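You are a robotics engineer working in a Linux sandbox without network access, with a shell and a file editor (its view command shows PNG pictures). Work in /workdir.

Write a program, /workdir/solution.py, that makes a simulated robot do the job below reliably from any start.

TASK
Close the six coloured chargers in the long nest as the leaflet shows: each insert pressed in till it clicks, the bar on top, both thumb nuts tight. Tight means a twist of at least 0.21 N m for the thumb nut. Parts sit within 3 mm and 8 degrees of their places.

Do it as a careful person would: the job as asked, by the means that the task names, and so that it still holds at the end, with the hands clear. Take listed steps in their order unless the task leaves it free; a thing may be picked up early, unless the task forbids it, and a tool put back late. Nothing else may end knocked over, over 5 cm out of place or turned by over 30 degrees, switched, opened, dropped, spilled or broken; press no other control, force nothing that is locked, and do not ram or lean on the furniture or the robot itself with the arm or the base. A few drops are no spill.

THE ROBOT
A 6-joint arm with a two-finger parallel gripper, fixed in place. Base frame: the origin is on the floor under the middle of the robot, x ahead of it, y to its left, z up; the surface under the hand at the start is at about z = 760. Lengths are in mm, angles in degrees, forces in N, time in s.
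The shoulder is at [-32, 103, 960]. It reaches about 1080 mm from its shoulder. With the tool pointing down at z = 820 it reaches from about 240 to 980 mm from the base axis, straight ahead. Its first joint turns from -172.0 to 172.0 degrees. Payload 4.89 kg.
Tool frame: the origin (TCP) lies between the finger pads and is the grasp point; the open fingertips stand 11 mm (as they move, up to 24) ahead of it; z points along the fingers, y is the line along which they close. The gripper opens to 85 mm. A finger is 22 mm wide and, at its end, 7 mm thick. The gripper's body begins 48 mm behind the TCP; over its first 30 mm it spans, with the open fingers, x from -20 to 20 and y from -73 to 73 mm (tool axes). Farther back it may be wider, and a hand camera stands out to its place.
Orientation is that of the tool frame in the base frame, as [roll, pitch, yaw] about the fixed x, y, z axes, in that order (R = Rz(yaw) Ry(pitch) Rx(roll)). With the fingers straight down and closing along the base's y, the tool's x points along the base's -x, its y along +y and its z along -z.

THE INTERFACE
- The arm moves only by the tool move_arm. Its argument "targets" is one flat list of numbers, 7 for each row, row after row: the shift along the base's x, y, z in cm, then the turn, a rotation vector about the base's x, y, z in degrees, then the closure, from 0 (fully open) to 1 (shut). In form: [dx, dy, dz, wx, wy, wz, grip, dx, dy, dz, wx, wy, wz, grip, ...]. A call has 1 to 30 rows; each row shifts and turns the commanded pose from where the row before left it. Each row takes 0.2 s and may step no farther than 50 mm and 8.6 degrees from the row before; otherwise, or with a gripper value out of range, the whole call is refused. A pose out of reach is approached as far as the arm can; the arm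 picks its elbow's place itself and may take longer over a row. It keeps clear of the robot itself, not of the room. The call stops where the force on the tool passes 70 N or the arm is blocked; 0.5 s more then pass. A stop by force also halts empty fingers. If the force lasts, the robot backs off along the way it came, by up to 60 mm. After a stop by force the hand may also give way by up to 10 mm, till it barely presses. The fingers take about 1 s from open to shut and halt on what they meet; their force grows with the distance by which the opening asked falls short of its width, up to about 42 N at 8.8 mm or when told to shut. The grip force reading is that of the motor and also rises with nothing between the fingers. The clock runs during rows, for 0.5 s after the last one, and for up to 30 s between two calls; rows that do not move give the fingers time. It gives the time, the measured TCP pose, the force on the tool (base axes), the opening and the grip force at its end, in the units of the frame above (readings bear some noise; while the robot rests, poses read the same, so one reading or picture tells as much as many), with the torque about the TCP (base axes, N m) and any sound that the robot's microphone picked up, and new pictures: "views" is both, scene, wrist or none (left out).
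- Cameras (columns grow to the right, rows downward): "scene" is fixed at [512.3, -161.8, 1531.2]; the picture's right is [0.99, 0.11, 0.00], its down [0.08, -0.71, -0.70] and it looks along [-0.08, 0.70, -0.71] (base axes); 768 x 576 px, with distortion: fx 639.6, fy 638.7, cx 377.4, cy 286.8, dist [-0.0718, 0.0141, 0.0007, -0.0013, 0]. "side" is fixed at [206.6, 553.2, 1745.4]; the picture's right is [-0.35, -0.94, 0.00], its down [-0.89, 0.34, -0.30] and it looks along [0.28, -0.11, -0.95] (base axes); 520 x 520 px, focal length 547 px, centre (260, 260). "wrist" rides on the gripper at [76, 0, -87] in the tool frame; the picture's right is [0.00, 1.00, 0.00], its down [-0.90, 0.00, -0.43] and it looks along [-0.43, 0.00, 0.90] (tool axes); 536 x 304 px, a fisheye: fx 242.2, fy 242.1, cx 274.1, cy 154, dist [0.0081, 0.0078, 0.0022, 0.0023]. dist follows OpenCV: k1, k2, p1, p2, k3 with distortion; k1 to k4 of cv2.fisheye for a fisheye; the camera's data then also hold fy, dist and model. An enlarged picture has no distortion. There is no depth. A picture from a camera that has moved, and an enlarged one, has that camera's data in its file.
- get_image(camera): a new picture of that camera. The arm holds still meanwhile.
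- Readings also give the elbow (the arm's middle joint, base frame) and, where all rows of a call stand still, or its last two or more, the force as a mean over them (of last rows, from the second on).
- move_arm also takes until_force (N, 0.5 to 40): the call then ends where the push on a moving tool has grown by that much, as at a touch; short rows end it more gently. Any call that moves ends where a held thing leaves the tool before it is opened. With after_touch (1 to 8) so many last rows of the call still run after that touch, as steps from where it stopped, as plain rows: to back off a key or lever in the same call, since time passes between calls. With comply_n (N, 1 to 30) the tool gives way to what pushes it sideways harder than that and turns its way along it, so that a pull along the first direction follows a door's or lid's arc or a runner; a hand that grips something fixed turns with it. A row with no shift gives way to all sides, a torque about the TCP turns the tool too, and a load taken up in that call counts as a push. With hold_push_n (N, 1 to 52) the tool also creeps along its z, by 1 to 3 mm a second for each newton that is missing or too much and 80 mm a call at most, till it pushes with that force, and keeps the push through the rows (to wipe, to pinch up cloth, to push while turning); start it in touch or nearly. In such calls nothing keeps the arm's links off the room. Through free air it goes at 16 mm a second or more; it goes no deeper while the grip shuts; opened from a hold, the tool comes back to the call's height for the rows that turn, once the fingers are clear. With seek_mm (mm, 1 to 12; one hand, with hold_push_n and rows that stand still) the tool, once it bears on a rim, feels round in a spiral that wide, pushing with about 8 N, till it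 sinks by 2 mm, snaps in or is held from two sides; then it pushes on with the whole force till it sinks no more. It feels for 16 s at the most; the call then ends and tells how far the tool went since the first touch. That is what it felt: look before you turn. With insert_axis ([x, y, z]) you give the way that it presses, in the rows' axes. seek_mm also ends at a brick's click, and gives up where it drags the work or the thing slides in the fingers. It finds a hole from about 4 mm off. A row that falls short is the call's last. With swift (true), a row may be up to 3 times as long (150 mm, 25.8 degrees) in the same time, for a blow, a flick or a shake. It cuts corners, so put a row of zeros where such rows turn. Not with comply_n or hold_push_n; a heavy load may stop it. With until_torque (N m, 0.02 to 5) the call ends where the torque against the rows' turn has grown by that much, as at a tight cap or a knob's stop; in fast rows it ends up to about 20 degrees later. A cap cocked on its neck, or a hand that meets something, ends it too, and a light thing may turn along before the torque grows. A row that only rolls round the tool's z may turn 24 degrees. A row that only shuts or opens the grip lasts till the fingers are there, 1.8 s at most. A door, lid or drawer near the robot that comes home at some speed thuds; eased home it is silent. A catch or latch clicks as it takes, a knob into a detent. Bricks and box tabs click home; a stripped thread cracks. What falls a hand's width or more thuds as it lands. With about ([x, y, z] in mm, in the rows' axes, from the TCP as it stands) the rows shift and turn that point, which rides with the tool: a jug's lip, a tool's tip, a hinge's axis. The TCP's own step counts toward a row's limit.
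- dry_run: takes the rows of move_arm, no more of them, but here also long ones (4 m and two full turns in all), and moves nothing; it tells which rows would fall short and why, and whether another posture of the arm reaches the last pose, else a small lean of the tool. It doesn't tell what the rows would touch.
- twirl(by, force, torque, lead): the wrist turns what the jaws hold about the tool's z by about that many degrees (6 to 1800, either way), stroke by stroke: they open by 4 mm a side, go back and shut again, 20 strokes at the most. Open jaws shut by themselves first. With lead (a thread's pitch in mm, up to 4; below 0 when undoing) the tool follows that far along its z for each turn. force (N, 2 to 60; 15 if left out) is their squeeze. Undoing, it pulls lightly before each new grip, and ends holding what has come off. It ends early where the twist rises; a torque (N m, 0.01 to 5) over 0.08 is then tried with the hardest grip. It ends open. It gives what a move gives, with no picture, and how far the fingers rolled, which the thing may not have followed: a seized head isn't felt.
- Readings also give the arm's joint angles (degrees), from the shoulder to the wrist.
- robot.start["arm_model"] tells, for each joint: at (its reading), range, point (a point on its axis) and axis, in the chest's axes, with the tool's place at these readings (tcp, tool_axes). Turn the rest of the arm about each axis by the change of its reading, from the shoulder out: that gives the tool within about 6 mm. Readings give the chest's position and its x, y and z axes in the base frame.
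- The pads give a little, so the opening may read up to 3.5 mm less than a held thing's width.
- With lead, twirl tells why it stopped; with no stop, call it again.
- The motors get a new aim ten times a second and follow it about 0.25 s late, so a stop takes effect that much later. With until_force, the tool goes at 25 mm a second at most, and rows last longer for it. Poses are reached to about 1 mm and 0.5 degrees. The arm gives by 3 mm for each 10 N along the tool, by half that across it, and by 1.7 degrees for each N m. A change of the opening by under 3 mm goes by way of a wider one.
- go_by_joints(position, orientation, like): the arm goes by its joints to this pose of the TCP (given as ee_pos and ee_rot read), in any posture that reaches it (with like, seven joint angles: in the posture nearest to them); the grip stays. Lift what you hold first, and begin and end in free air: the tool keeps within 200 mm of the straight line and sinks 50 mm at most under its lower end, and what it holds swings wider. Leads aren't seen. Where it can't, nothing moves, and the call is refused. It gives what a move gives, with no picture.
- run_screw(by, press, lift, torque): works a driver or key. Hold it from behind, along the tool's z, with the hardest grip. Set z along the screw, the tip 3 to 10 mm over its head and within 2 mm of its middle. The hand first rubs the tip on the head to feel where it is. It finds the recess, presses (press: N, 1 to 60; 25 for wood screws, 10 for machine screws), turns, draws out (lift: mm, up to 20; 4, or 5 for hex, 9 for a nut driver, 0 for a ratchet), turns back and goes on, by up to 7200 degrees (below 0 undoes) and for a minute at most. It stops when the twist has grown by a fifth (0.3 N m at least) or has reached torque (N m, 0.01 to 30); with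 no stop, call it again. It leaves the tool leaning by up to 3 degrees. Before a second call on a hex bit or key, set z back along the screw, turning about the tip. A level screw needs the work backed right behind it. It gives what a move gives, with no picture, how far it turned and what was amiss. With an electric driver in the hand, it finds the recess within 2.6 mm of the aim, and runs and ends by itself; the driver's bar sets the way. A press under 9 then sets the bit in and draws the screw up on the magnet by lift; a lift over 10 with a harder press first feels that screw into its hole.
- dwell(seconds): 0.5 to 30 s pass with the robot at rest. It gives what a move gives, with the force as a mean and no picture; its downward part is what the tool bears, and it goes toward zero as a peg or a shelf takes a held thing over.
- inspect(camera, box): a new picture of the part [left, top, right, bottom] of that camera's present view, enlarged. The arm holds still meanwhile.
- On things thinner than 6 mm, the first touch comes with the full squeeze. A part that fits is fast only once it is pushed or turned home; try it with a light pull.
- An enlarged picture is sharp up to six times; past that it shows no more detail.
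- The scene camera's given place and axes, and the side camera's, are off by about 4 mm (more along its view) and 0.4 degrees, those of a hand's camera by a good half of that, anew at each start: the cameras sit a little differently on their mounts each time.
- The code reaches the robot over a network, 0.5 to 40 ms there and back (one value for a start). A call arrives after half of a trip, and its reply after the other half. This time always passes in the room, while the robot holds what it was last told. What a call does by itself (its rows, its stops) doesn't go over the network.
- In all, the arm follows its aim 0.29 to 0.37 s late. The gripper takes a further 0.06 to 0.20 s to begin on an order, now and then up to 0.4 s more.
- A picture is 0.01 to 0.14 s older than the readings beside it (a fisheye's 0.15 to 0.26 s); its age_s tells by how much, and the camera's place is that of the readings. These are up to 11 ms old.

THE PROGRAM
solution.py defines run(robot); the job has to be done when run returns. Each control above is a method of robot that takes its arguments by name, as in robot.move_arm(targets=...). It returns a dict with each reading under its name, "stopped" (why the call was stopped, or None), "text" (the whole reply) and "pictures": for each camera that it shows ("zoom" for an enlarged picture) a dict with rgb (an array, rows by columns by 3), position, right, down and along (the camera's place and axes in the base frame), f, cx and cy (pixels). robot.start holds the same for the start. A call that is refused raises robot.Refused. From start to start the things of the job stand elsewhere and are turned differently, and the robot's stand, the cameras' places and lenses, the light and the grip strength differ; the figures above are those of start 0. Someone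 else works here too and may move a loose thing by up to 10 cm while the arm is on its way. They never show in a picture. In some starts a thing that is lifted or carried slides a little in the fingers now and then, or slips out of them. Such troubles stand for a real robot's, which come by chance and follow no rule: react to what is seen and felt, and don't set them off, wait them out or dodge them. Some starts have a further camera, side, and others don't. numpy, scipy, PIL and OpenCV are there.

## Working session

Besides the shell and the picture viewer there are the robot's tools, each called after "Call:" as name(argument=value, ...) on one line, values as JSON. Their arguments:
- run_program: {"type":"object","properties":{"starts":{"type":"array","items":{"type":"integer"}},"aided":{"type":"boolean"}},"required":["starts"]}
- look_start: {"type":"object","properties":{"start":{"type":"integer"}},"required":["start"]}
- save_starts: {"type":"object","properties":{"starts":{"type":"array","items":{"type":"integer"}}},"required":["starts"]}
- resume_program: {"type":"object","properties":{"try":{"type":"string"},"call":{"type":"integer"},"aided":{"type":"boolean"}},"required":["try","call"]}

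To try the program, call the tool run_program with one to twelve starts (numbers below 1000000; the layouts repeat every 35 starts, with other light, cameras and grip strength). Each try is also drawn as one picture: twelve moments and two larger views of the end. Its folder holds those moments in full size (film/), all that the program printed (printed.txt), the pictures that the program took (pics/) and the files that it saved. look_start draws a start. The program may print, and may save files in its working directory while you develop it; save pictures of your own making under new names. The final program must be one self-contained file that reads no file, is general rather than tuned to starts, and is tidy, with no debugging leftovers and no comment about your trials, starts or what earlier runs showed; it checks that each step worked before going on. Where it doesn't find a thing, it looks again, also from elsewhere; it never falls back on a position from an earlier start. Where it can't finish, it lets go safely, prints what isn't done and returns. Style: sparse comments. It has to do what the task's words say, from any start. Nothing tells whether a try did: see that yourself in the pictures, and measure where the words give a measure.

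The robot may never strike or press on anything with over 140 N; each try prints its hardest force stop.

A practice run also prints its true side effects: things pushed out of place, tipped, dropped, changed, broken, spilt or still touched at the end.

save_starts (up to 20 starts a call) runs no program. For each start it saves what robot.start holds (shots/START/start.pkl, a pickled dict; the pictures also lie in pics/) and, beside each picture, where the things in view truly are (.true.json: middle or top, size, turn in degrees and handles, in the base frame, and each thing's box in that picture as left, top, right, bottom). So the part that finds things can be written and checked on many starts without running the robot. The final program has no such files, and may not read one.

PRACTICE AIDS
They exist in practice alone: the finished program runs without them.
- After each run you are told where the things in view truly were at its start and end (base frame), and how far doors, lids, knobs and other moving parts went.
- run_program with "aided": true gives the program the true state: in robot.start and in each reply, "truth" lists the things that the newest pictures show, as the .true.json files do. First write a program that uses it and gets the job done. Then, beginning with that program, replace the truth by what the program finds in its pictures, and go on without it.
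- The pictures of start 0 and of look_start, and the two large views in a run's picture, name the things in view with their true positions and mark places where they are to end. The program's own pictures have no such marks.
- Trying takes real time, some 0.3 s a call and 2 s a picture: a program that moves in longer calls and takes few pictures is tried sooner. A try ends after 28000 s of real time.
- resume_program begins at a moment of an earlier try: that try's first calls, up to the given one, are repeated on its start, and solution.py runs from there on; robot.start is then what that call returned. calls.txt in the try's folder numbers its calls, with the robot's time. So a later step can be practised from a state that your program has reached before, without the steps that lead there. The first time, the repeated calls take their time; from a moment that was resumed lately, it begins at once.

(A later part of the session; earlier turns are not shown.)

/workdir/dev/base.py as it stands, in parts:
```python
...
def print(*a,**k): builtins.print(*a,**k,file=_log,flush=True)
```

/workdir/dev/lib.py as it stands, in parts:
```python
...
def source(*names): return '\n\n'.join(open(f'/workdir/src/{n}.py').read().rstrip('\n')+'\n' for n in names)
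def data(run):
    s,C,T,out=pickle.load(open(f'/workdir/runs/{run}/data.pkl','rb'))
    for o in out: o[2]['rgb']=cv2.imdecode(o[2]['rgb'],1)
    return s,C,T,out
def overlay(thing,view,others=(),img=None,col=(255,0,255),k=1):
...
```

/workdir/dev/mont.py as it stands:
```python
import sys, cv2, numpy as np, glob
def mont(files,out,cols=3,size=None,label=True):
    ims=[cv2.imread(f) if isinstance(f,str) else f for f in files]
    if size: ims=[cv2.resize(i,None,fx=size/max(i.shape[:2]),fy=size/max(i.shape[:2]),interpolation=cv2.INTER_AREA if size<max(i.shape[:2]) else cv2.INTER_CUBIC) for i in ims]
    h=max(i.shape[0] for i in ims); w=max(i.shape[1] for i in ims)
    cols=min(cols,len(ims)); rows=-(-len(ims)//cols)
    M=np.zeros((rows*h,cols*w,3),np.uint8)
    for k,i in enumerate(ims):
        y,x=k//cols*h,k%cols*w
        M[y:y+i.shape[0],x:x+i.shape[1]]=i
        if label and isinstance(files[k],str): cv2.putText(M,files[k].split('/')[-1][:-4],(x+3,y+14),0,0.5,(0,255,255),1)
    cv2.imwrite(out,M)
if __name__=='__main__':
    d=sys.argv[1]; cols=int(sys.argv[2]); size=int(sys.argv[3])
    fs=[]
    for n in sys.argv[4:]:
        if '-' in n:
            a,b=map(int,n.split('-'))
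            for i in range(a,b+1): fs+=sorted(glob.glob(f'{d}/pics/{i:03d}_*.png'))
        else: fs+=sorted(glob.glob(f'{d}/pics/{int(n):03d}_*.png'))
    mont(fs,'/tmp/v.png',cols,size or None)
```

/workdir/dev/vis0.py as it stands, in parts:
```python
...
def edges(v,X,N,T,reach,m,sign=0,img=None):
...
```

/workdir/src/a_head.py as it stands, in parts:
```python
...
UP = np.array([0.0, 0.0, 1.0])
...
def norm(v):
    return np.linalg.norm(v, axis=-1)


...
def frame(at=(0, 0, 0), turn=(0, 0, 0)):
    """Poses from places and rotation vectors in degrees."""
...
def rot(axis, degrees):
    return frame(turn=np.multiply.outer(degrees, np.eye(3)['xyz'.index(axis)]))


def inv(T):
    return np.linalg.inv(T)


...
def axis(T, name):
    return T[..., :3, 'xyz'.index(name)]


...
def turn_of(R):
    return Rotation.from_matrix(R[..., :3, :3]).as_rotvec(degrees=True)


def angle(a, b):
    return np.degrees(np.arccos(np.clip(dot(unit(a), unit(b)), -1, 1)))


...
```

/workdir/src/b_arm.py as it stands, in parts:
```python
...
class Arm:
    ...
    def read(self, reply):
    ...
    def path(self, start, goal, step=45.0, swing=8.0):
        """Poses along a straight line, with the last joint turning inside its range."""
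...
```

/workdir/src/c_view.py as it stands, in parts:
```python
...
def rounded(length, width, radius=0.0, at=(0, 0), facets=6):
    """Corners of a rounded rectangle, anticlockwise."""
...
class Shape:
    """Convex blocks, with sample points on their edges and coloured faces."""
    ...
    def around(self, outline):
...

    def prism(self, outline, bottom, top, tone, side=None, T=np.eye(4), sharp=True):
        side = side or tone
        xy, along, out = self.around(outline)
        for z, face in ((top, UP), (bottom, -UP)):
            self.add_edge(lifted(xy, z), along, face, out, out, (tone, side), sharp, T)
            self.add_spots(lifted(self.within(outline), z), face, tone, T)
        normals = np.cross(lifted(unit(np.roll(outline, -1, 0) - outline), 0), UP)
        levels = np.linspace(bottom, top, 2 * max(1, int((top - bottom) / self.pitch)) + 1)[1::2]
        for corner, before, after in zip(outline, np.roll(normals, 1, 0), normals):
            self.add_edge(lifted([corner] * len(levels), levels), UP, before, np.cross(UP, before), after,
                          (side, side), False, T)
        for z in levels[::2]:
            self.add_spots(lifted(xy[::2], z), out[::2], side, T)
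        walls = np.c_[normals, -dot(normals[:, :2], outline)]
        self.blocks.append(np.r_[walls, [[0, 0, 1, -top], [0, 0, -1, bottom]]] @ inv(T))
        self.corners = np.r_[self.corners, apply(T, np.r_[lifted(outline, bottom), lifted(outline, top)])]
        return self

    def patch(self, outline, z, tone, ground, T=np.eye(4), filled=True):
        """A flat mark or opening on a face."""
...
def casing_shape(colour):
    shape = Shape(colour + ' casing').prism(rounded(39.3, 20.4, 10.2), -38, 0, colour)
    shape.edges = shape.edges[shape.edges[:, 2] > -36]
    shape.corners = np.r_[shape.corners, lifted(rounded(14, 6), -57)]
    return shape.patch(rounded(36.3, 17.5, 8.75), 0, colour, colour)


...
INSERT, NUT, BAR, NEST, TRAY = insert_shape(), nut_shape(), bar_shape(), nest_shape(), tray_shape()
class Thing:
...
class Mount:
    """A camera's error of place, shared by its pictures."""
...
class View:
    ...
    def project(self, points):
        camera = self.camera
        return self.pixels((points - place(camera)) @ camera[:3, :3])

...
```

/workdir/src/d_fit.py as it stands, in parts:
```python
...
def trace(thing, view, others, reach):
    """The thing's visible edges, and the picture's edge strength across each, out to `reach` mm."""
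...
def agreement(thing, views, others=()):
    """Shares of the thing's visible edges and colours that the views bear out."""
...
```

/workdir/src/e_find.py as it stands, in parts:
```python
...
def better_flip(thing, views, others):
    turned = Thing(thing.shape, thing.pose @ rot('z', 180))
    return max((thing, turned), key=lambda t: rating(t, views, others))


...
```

```bash
cd /workdir; cat > /tmp/a3.py <<'E'
import sys,time; sys.path.insert(0,'dev')
from lib import *
exec(source('a_head','b_arm','c_view','d_fit','e_find'))
SH={s.name:s for s in [*CASINGS.values(),INSERT,NUT]}
def cases(starts):
    for r in starts:
        s,C,T,out=data(f'015_start{r}'); m=Mount(); m.error,N=pickle.load(open(f'/tmp/cal{r}.pkl','rb')); TR,B,P=pickle.load(open(f'/tmp/parts{r}.pkl','rb'))
        things=[Thing(SH[n],p) for n,p in P]; others=[Thing(NEST,N),Thing(TRAY,TR),Thing(BAR,B)]+things
        for t in things:
            W=[View(o[2],m,o[3],o[4]) for o in out if t.shape.name in o[0] and norm(o[1]-UP*8-t.middle)<12]
            if W: yield r,t,W,others,min(T,key=lambda q:norm(t.middle-q['centre']))
if __name__=='__main__':
    ims=[]
    for r,t,W,others,tt in cases((2,4,12,15)):
        if t.shape is not INSERT: continue
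        fit(t,W,others,(2,2,2,8,8,4),reaches=(5,2.5,1.2))
        print(r,t.middle-tt['centre'],'%.1f'%angle(axis(t.pose,'z'),UP),tt['tilt'],np.array(agreement(t,W,others)))
        v=W[0]; c=v.project(t.middle).astype(int); im=overlay(t,v,others); ims.append(cv2.getRectSubPix(im,(320,320),tuple(map(float,c))))
    mont(ims[:20],'/tmp/v.png',5,380)
E
python3 /tmp/a3.py
```

```text
2 [-0.42  1.02 -0.24] 3.7 0 [0.75 0.45]
2 [-0.82 -1.6  -1.76] 12.7 19 [0.66 0.84]
2 [ 0.14  1.04 -0.05] 9.6 8 [0.7  0.98]
2 [ 0.15 -0.23 -0.  ] 82.9 87 [0.76 0.74]
2 [-0.06  0.59 -0.15] 88.1 87 [0.71 0.65]
2 [-0.44 -0.2  -0.24] 82.8 87 [0.73 0.69]
4 [ 0.97 -1.2  -1.41] 3.7 0 [0.76 0.57]
4 [ 0.51  1.05 -1.54] 7.1 8 [0.61 0.86]
4 [-0.23 -6.32 -2.16] 7.2 26 [0.51 0.67]
4 [-0.27  0.15 -0.32] 88.4 87 [0.71 0.69]
4 [-0.26  0.18 -1.13] 82.3 87 [0.69 0.79]
12 [-0.92 -0.13 -0.79] 1.3 0 [0.8  0.48]
12 [-0.88  0.27 -2.28] 6.3 8 [0.81 0.67]
12 [ 0.27 -0.08 -0.08] 88.4 87 [0.7  0.67]
12 [ 1.5  -0.29 -3.33] 85.4 87 [0.49 0.75]
12 [ 0.14 -0.67 -0.36] 80.3 87 [0.7  0.83]
12 [-0.82  0.11  1.01] 91.3 87 [0.7  0.83]
15 [ 1.13 -0.63 -1.03] 3.1 0 [0.8  0.97]
15 [ 0.43 -0.79 -0.6 ] 82.2 87 [0.7 0.7]
15 [-0.04  0.06 -0.44] 82.9 87 [0.7  0.84]
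```

View /tmp/v.png

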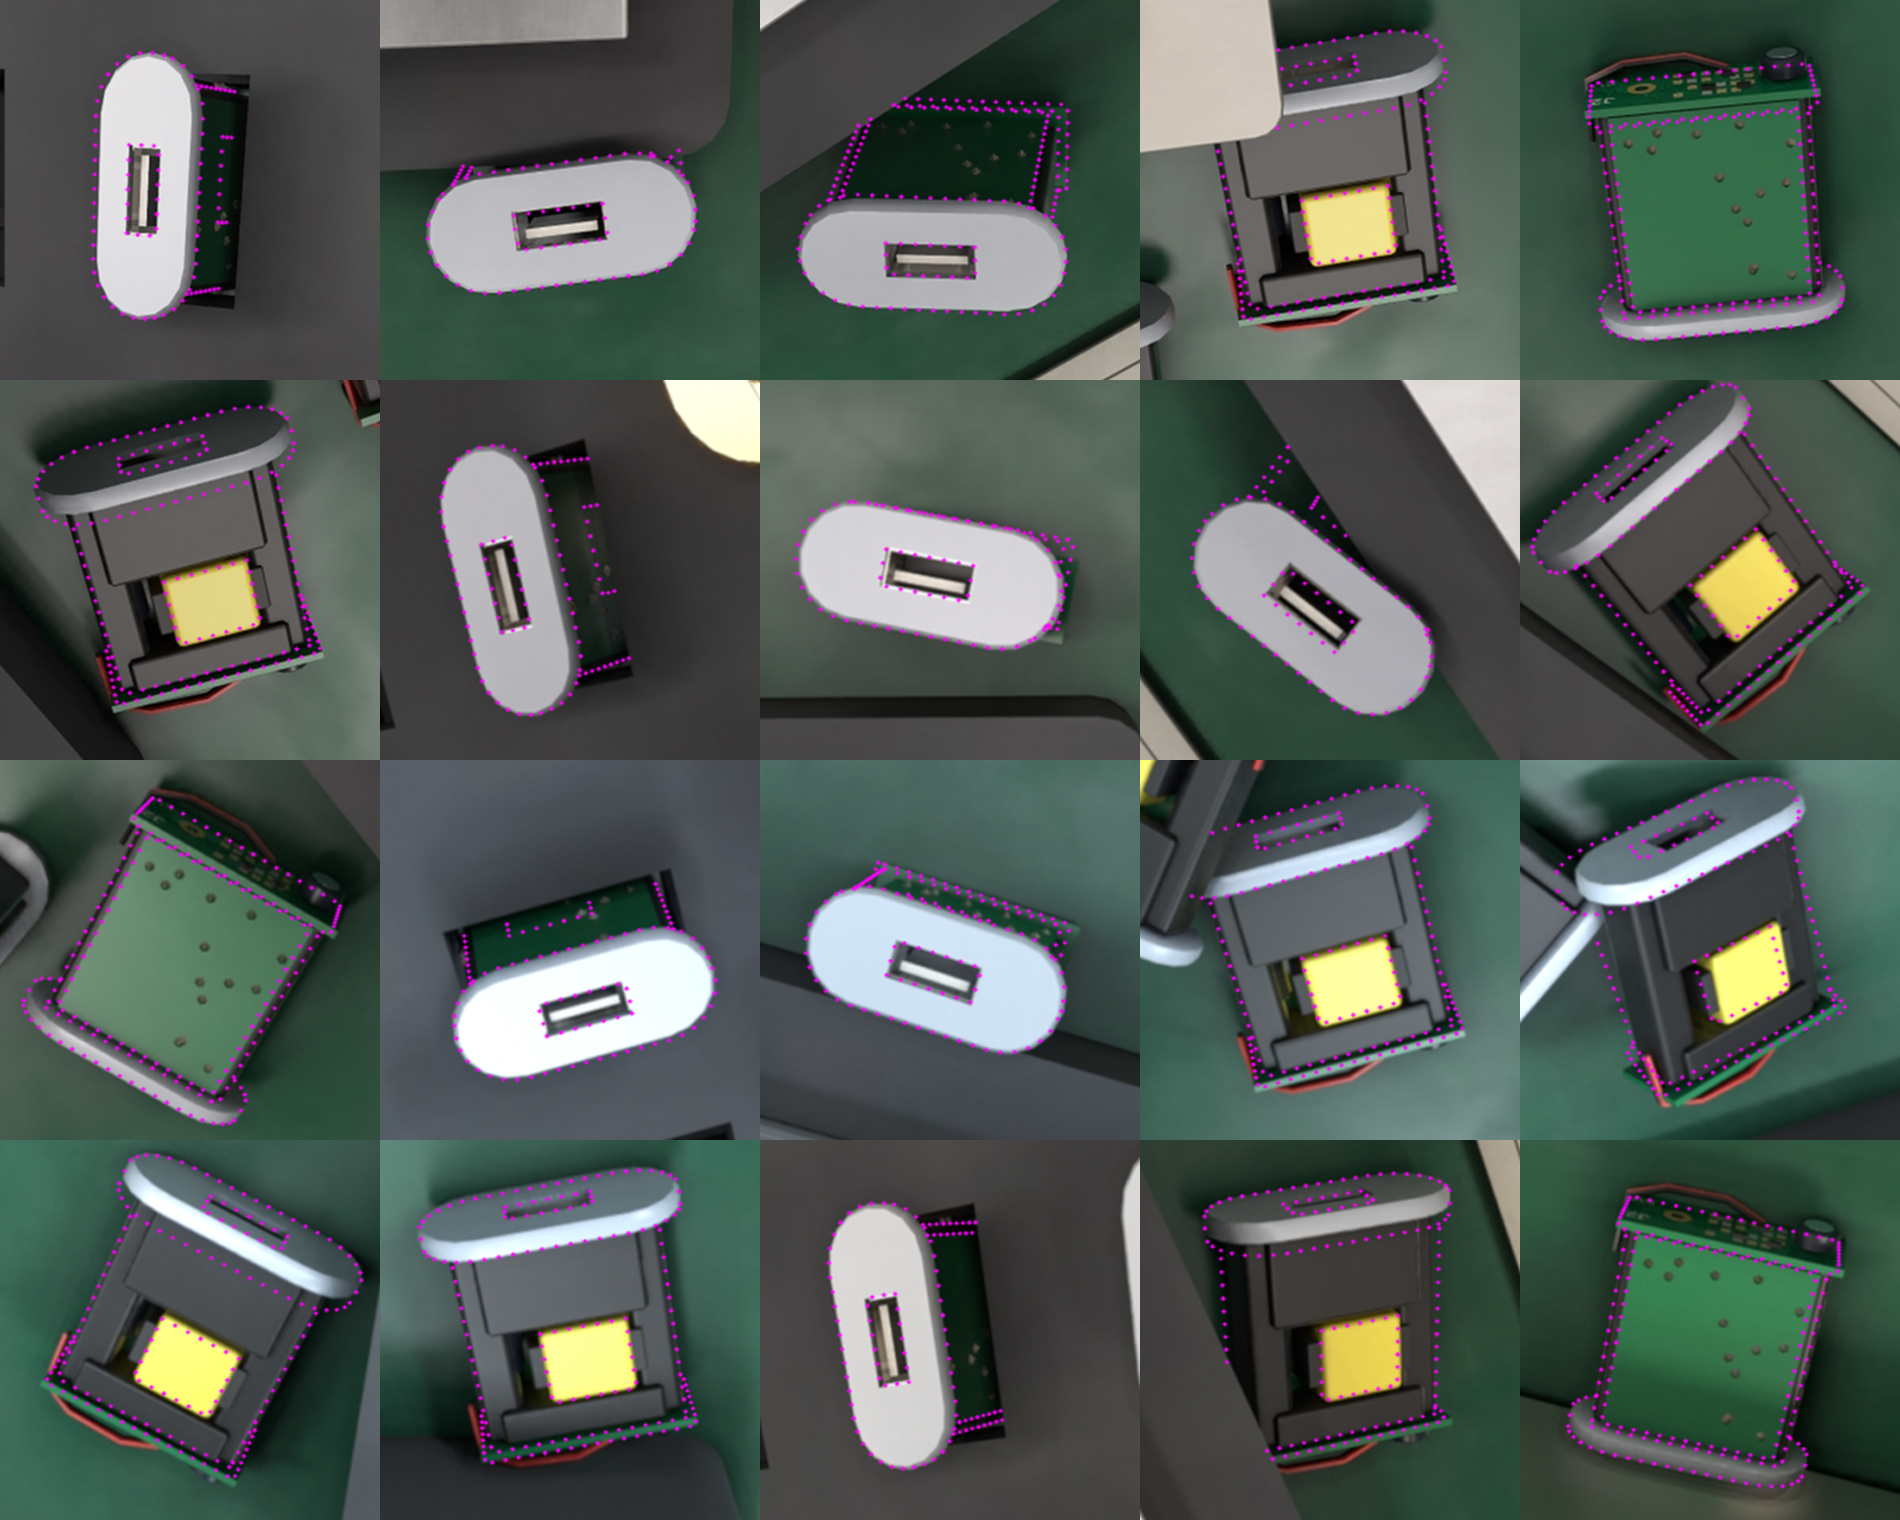

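```bash
cd /workdir; python3 - <<'E'
s=open('src/c_view.py').read()
s=s.replace('''side=None, T=np.eye(4), sharp=True):
        side = side or tone
        xy, along, out = self.around(outline)
        for z, face in ((top, UP), (bottom, -UP)):''','''side=None, T=np.eye(4), sharp=True, ends=2):
        side = side or tone
        xy, along, out = self.around(outline)
        for z, face in ((top, UP), (bottom, -UP))[:ends]:''')
s=s.replace('''        levels = np.linspace(bottom, top, 2 * max(1, int((top - bottom) / self.pitch)) + 1)[1::2]
''','''        levels = np.linspace(bottom, top, 2 * max(1, int((top - bottom) / self.pitch)) + 1)[1::2]
''')
s=s.replace("prism(rounded(39.3, 20.4, 10.2), -38, 0, colour)\n    shape.edges = shape.edges[shape.edges[:, 2] > -36]","prism(rounded(39.3, 20.4, 10.2), -38, 0, colour, ends=1)")
open('src/c_view.py','w').write(s)
E
cat > /tmp/a4.py <<'E'
exec(open('/tmp/a3.py').read().split("if __name__")[0])
D=dict(cl=37.3,cw=16.4,ct=3,ul=12.5,uw=5,bl=29.4,by1=6.5,by0=6.5,z1=34,z2=35.3,pl=32,pw=14,py=0,px=0,tl=12.6,tw=11.3,tx=-1.8,tz=22,ty=6.5,gl=26.5,g0=4,g1=33.5,gy=6.5)
def make(d):
    globals().update({'_'+k:v for k,v in d.items()})
    shape = Shape('insert').prism(rounded(_cl, _cw, _cw/2), -_ct, 0, 'pale', sharp=False)
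    shape.patch(rounded(_ul, _uw), 0, 'dark', 'pale', filled=False)
    shape.prism(rounded(_bl, _by1+_by0,at=(0,(_by1-_by0)/2)), -_z1, -_ct, 'dark', sharp=False,ends=0).prism(rounded(_pl, _pw,at=(_px,_py)), -_z2, -_z1, 'green', sharp=False)
    shape.patch(rounded(_tl, _tw, at=(_tx, _tz)), max(_ty,_by1), 'yellow', 'dark', rot('x', -90))
    shape.patch(rounded(_gl, _g1-_g0, at=(0, -(_g0+_g1)/2)), max(_gy,_by0), 'green', 'dark', rot('x', 90))
    shape.corners = np.r_[shape.corners, [[-11, 0, -39.5]]]
    return shape
K=[]
for r,t,W,others,tt in cases((1,2,4,5,6,8,12,13,15,18)):
    if t.shape is not INSERT or tt['centre'][2] not in (767,789): continue
    at=t.middle
    if tt['tilt']>80:
        R=min((rot('z',tt['yaw']+f)@rot('x',s) for f in (0,180) for s in (87,-87)),key=lambda R:norm(turn_of(R@inv(t.pose))))
    else:
        t=better_flip(t,W,others); R=min((rot('z',tt['yaw']+f) for f in (0,180)),key=lambda R:norm(turn_of(R@inv(t.pose))))
    others=[o for o in others[:3]]
    t.pose=frame(at)@R@frame(-INSERT.middle); K.append((t,W,others,tt))
print(len(K))
def score(d):
    sh=make(d); tot=0
    for t,W,others,tt in K:
        for v in W:
            tr=trace(Thing(sh,t.pose),v,others,1.5)
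            if tr: tot+=((tr[2]*np.exp(-.5*(PROFILE*1.5/.3)**2)).max(1)).mean()
    return tot/len(K)/2
for rnd in range(4):
    sh=make(D)
    for t,W,o,tt in K: t.shape=sh; fit(t,W,o,(1.5,1.5,1.5,.2,.2,2),reaches=(3,1.5))
    best=score(D)
    for k in D:
        for sg in (1,-1):
            imp=False
            for st in (.2,.5,1.0) if rnd<2 else (.15,.3):
                d={**D,k:D[k]+sg*st}; q=score(d)
                if q>best+2e-4: best=q; cand=d; imp=True
            if imp: D=cand; break
    print('%.3f'%best,{k:round(v,2) for k,v in D.items()},flush=True)
print(np.array([[t.pose[2,3],tt['tilt'],axis(t.pose,'y')[2]] for t,W,o,tt in K]).T.round(1))
mont([cv2.getRectSubPix(overlay(t,W[k],o),(320,320),tuple(map(float,W[k].project(t.middle)))) for t,W,o,tt in K[:10] for k in (0,1)],'/tmp/v.png',5,380)
E
time python3 /tmp/a4.py
```

```text
35
0.645 {'cl': 36.8, 'cw': 15.9, 'ct': 2.8, 'ul': 12.0, 'uw': 5.2, 'bl': 29.4, 'by1': 6.7, 'by0': 6.7, 'z1': 34.2, 'z2': 35.3, 'pl': 32.5, 'pw': 14, 'py': 0.2, 'px': 0, 'tl': 12.8, 'tw': 11.8, 'tx': -1.8, 'tz': 22.2, 'ty': 7.0, 'gl': 26.7, 'g0': 4.5, 'g1': 33.5, 'gy': 6.5}
0.671 {'cl': 37.0, 'cw': 15.9, 'ct': 2.8, 'ul': 12.0, 'uw': 5.4, 'bl': 29.4, 'by1': 6.2, 'by0': 6.7, 'z1': 34.2, 'z2': 35.1, 'pl': 32.7, 'pw': 14, 'py': 0.2, 'px': 0, 'tl': 12.8, 'tw': 11.8, 'tx': -1.8, 'tz': 22.2, 'ty': 7.0, 'gl': 26.7, 'g0': 4.5, 'g1': 33.5, 'gy': 6.5}
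0.678 {'cl': 37.0, 'cw': 16.05, 'ct': 2.8, 'ul': 12.0, 'uw': 5.4, 'bl': 29.4, 'by1': 5.9, 'by0': 6.7, 'z1': 34.2, 'z2': 35.1, 'pl': 32.7, 'pw': 13.85, 'py': 0.2, 'px': 0, 'tl': 12.8, 'tw': 11.8, 'tx': -1.8, 'tz': 22.2, 'ty': 7.0, 'gl': 26.7, 'g0': 4.5, 'g1': 33.5, 'gy': 6.5}
0.676 {'cl': 37.0, 'cw': 16.05, 'ct': 2.8, 'ul': 12.0, 'uw': 5.4, 'bl': 29.4, 'by1': 5.9, 'by0': 6.7, 'z1': 34.2, 'z2': 35.1, 'pl': 32.7, 'pw': 13.85, 'py': 0.2, 'px': 0, 'tl': 12.8, 'tw': 11.8, 'tx': -1.8, 'tz': 22.35, 'ty': 7.0, 'gl': 26.7, 'g0': 4.5, 'g1': 33.5, 'gy': 6.5}
[[807.9 766.7 808.1 767.1 768.1 766.8 807.1 766.4 767.3 807.6 767.1 767.2 807.  768.6 768.5 767.1 807.3 765.6 766.3 767.4 807.6 766.6 767.6 767.2 807.8 767.4 765.2
  767.  767.1 807.3 767.4 768.  808.6 769.2 767.5]
 [  0.   87.    0.   87.   87.   87.    0.   87.   87.    0.   87.   87.    0.   87.   87.   87.    0.   87.   87.   87.    0.   87.   87.   87.    0.   87.   87.
   87.   87.    0.   87.   87.    0.   87.   87. ]
 [ -0.    1.   -0.    1.   -1.    1.   -0.    1.   -1.   -0.    1.   -1.   -0.   -1.    1.    1.    0.    1.    1.    1.   -0.    1.    1.    1.   -0.    1.    1.
    1.    1.   -0.    1.   -1.   -0.    1.    1. ]]
real	2m4.807s
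user	2m4.818s
sys	0m0.164s
```

View /tmp/v.png

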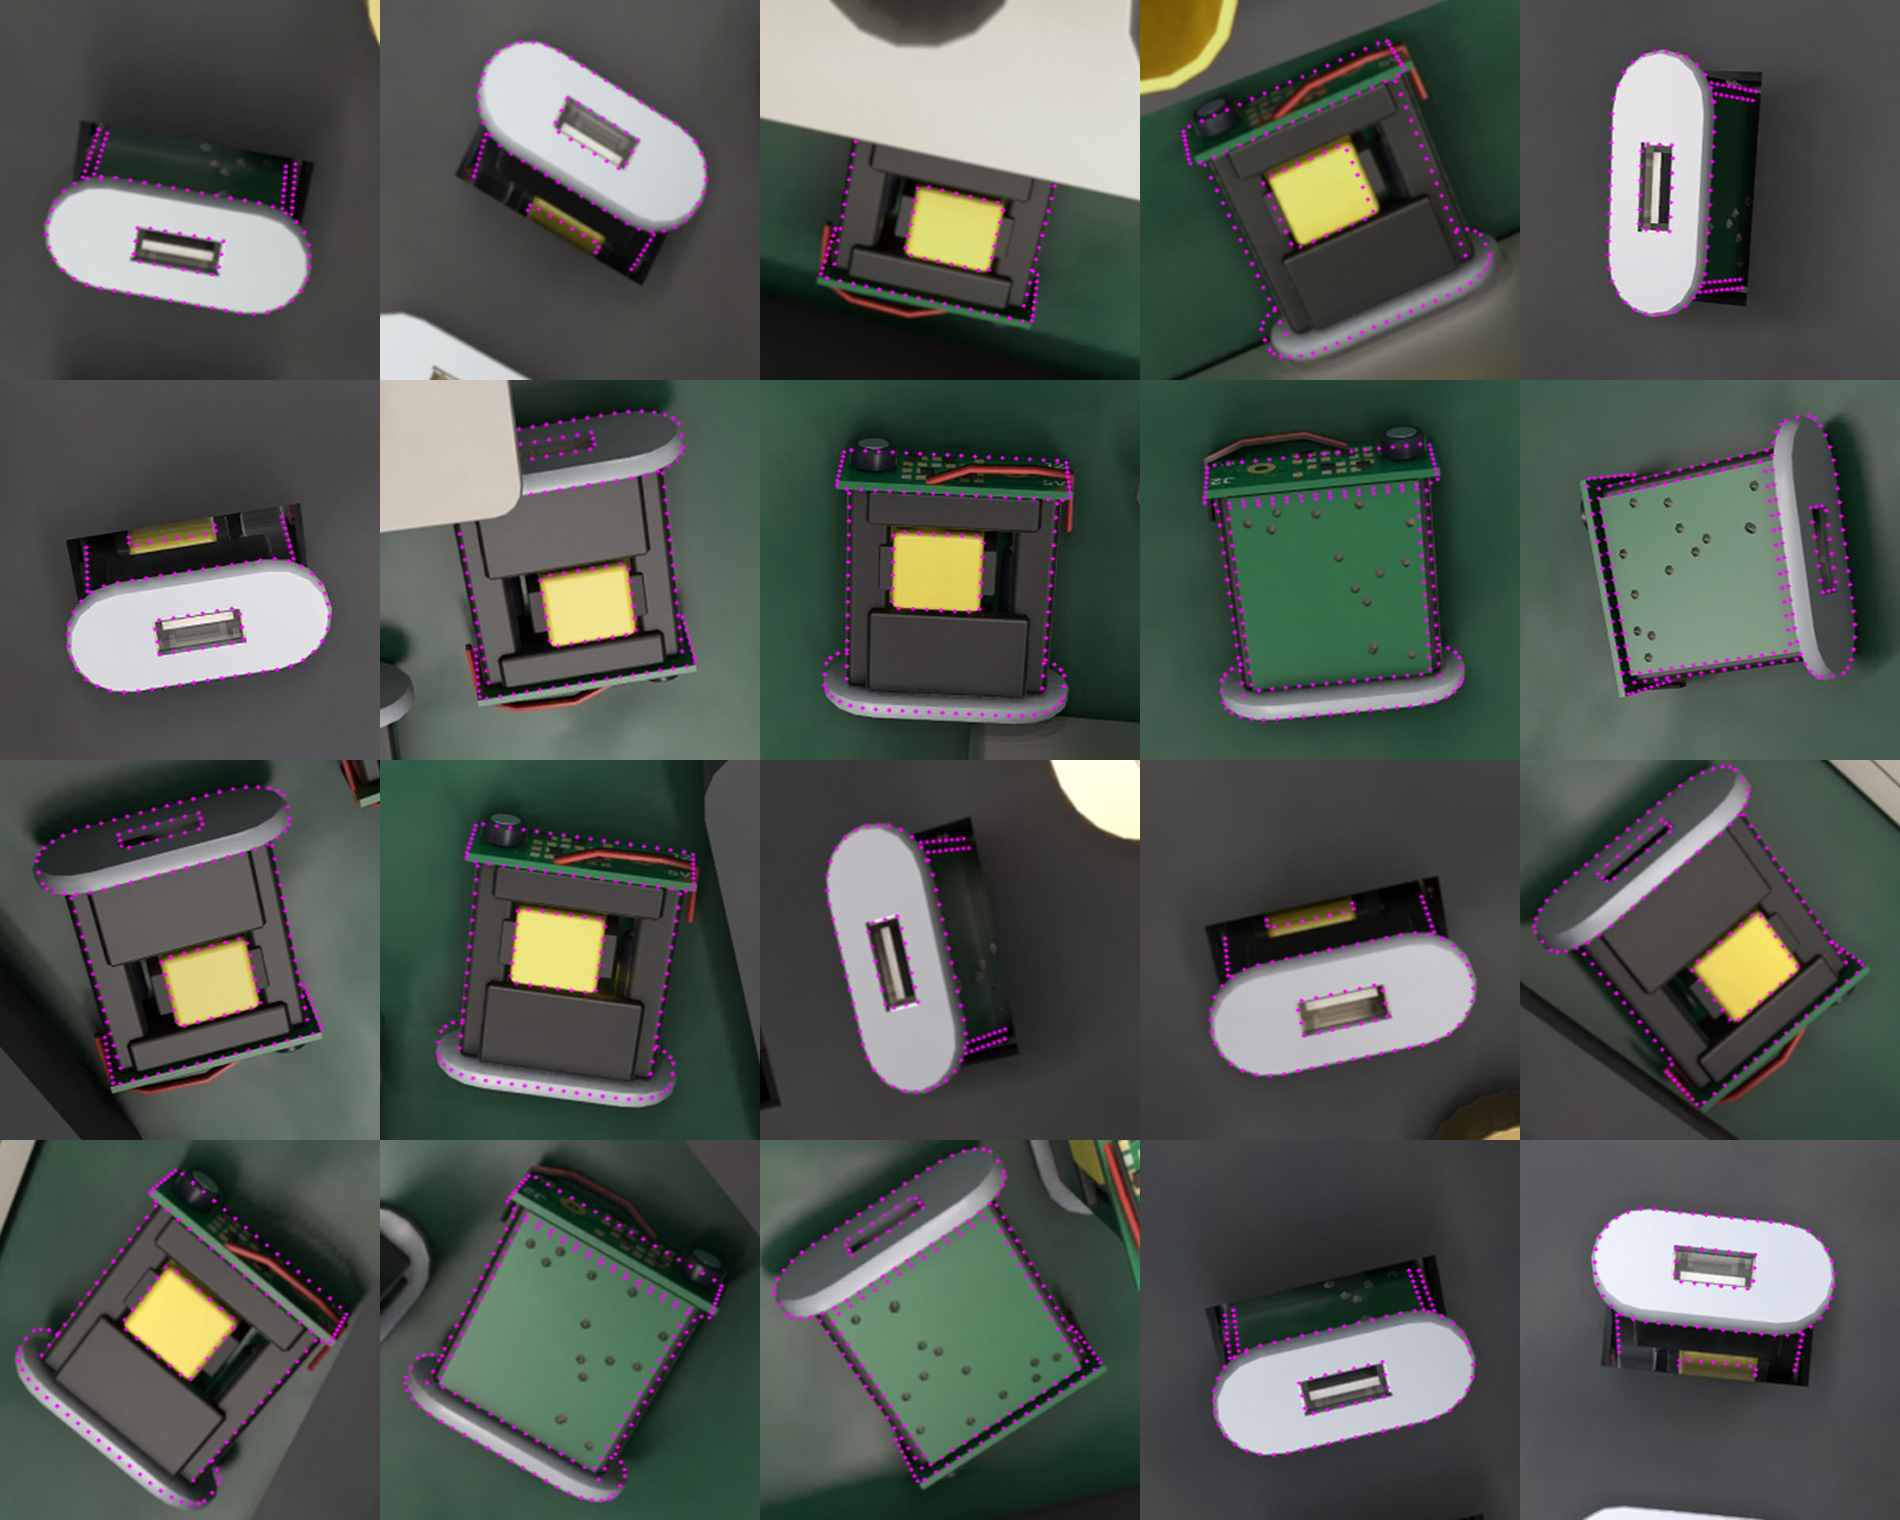

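```bash
cd /workdir && ls -la . src dev && cat src/a_head.py src/b_arm.py
```

```text
.:
total 44
drwxr-xr-x  8 agent agent  4096 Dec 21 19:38 .
drwxr-xr-x 22 root  root   4096 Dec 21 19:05 ..
drwxr-xr-x  2 agent agent  4096 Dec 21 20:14 dev
drwxr-xr-x  2 agent agent  4096 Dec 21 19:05 pics
drwxr-xr-x 27 agent agent  4096 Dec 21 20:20 runs
drwxr-xr-x 22 agent agent  4096 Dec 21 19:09 shots
-rw-r--r--  1 agent agent 11667 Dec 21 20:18 solution.py
drwxr-xr-x  2 agent agent  4096 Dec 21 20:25 src
drwxr-xr-x  3 agent agent  4096 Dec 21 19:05 start0

dev:
total 124
drwxr-xr-x 2 agent agent  4096 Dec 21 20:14 .
drwxr-xr-x 8 agent agent  4096 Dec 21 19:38 ..
-rw-r--r-- 1 agent agent  3403 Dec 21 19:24 base.py
-rw-r--r-- 1 agent agent  1042 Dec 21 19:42 devhead.py
-rw-r--r-- 1 agent agent   871 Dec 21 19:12 e1.py
-rw-r--r-- 1 agent agent  2381 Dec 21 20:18 e10.py
-rw-r--r-- 1 agent agent  3041 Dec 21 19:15 e2.py
-rw-r--r-- 1 agent agent  1533 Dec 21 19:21 e3.py
-rw-r--r-- 1 agent agent  1397 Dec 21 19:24 e4.py
-rw-r--r-- 1 agent agent  2104 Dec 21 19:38 e5.py
-rw-r--r-- 1 agent agent  3289 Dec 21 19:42 e6.py
-rw-r--r-- 1 agent agent  1035 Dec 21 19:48 e7.py
-rw-r--r-- 1 agent agent  2228 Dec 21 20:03 e8.py
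-rw-r--r-- 1 agent agent  2101 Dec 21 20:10 e9.py
-rw-r--r-- 1 agent agent 53482 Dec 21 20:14 layouts.pkl
-rw-r--r-- 1 agent agent  1350 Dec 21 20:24 lib.py
-rw-r--r-- 1 agent agent  1121 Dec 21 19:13 mont.py
-rw-r--r-- 1 agent agent  2139 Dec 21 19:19 vis0.py

src:
total 52
drwxr-xr-x 2 agent agent  4096 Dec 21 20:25 .
drwxr-xr-x 8 agent agent  4096 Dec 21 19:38 ..
-rw-r--r-- 1 agent agent  1902 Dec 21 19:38 a_head.py
-rw-r--r-- 1 agent agent  4716 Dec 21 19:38 b_arm.py
-rw-r--r-- 1 agent agent 13361 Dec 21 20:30 c_view.py
-rw-r--r-- 1 agent agent 10078 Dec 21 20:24 d_fit.py
-rw-r--r-- 1 agent agent  3929 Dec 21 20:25 e_find.py
"""Close six chargers in the long nest: casings, inserts, clamp bar, thumb nuts."""
import itertools

import cv2
import numpy as np
from scipy import ndimage
from scipy.optimize import least_squares
from scipy.spatial.transform import Rotation

BENCH = 760.0
UP = np.array([0.0, 0.0, 1.0])


class Trouble(Exception):
    """A step did not work."""


def unit(v):
    v = np.asarray(v, float)
    return v / (np.linalg.norm(v, axis=-1, keepdims=True) + 1e-12)


def norm(v):
    return np.linalg.norm(v, axis=-1)


def dot(a, b):
    return np.sum(a * b, axis=-1)


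def frame(at=(0, 0, 0), turn=(0, 0, 0)):
    """Poses from places and rotation vectors in degrees."""
    at, turn = np.broadcast_arrays(np.asarray(at, float), np.asarray(turn, float))
    T = np.zeros(at.shape[:-1] + (4, 4))
    T[..., :3, :3] = Rotation.from_rotvec(np.radians(turn.reshape(-1, 3))).as_matrix().reshape(T[..., :3, :3].shape)
    T[..., :3, 3] = at
    T[..., 3, 3] = 1
    return T


def shift(x=0.0, y=0.0, z=0.0):
    return frame(np.stack(np.broadcast_arrays(x, y, z), -1))


def rot(axis, degrees):
    return frame(turn=np.multiply.outer(degrees, np.eye(3)['xyz'.index(axis)]))


def inv(T):
    return np.linalg.inv(T)


def place(T):
    return T[..., :3, 3]


def axis(T, name):
    return T[..., :3, 'xyz'.index(name)]


def apply(T, points):
    return points @ np.swapaxes(T[..., :3, :3], -1, -2) + (place(T)[..., None, :] if np.ndim(points) > 1 else place(T))


def turn_of(R):
    return Rotation.from_matrix(R[..., :3, :3]).as_rotvec(degrees=True)


def angle(a, b):
    return np.degrees(np.arccos(np.clip(dot(unit(a), unit(b)), -1, 1)))


def heading(v):
    return np.degrees(np.arctan2(v[..., 1], v[..., 0]))


def flat(x, y, z, yaw):
    return shift(x, y, z) @ rot('z', yaw)


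def grid(*ranges):
    return np.stack(np.meshgrid(*ranges, indexing='ij'), -1).reshape(-1, len(ranges)).astype(float)


# ---------------------------------------------------------------- arm

TOOL_DOWN = rot('y', 180)
MAX_OPENING = 85.0


def tip_ahead(opening):
    """How far the fingertips stand ahead of the TCP."""
    return np.sqrt(57.5 ** 2 - (opening / 2 - 5.5) ** 2) - 33.0


class Arm:
    def __init__(self, robot):
        self.robot = robot
        self.closure = 0.0
        self.sounds = []
        self.read(robot.start)
        self.aim = self.pose.copy()
        model = robot.start['arm_model']
        points = np.array(model['point']) + robot.start['chest position']
        side = unit(model['axis'][1])
        in_plane = points - np.outer(points @ side, side)
        self.base = points[0]
        self.upper, self.fore = norm(in_plane[3] - in_plane[1]), norm(in_plane[4] - in_plane[3])
        self.offset = (points[5] - points[0]) @ side
        self.knuckle = abs((points[6] - points[5]) @ unit(model['axis'][5]))
        self.hand = norm(np.cross(np.array(model['tcp']) - model['point'][5], unit(model['axis'][5])))

    def read(self, reply):
        self.reply = reply
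        self.pose = frame(reply['ee_pos'])
        self.pose[:3, :3] = Rotation.from_euler('xyz', reply['ee_rot'], degrees=True).as_matrix()
        self.opening = reply['width']
        if reply.get('heard'):
            self.sounds.append(str(reply['heard']))
        return reply

    def wrist(self, at, along):
        """Wrist centre, the arm plane's normal and the second wrist axis."""
        centre = at - self.hand * along
        out = centre - self.base
        bearing = np.arctan2(out[..., 1], out[..., 0]) - np.arcsin(self.offset / np.maximum(norm(out[..., :2]), 140))
        side = np.stack([-np.sin(bearing), np.cos(bearing), 0 * bearing], -1)
        return centre, side, unit(np.cross(along, side))

    def posture(self, T):
        """Distance from shoulder to first wrist joint, and the last joint's angle."""
        centre, side, link = self.wrist(place(T), axis(T, 'z'))
        stretch = norm(centre - self.knuckle * link - self.offset * side - self.base)
        back = -axis(T, 'x')
        return stretch, np.degrees(np.arctan2(dot(np.cross(link, back), axis(T, 'z')), dot(link, back)))

    def reaches(self, T, margin=0.0):
        stretch, roll = self.posture(T)
        return (stretch < self.upper + self.fore - 7 - margin) & (stretch > 190) & (np.abs(roll) < 170)

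    def pose_at(self, at, along, roll):
        _, _, link = self.wrist(at, along)
        roll = np.radians(roll)[..., None]
        x = -(np.cos(roll) * link + np.sin(roll) * np.cross(along, link))
        T = frame(at)
        T[..., :3, :3] = np.stack(np.broadcast_arrays(x, np.cross(along, x), along), -1)
        return T

    def path(self, start, goal, step=45.0, swing=8.0):
        """Poses along a straight line, with the last joint turning inside its range."""
        rolls = self.posture(np.stack([start, goal]))[1]
        count = max(1, int(np.ceil(norm(place(goal) - place(start)) / step)))
        while True:
            s = np.linspace(0, 1, count + 1)[:, None]
            poses = self.pose_at(place(start) * (1 - s) + place(goal) * s,
                                 unit(axis(start, 'z') * (1 - s) + axis(goal, 'z') * s),
                                 rolls[0] + (rolls[1] - rolls[0]) * s[:, 0])
            if norm(turn_of(poses[1:] @ inv(poses[:-1]))).max() <= swing:
                return list(poses[1:])
            count += 1

    def send(self, poses, **options):
        """Runs through the poses; returns why it stopped, if it did."""
        for first in range(0, len(poses), 30):
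            rows = []
            for T in poses[first:first + 30]:
                rows += [*(place(T) - place(self.aim)) / 10, *turn_of(T @ inv(self.aim)), self.closure]
                self.aim = T
            stopped = self.read(self.robot.move_arm(targets=[float(v) for v in rows], **options))['stopped']
            if stopped:
                self.aim = self.pose.copy()
                return stopped
        return None

    def move(self, *goals, step=45.0, rest=0, **options):
        poses = [self.aim]
        for goal in goals:
            poses += self.path(poses[-1], goal, step)
        return self.send(poses[1:] + poses[-1:] * rest, **options)

    def settle(self, goal, within=0.45):
        """Takes out what the joints' friction leaves of a move."""
        for _ in range(3):
            error = place(goal) - place(self.pose)
            if norm(error[:2]) < within:
                break
            self.move(frame(np.clip(0.7 * error, -2, 2)) @ self.aim)

    def grip(self, opening):
        self.closure = float(np.clip(1 - opening / MAX_OPENING, 0, 1))
        self.send([self.aim])
```

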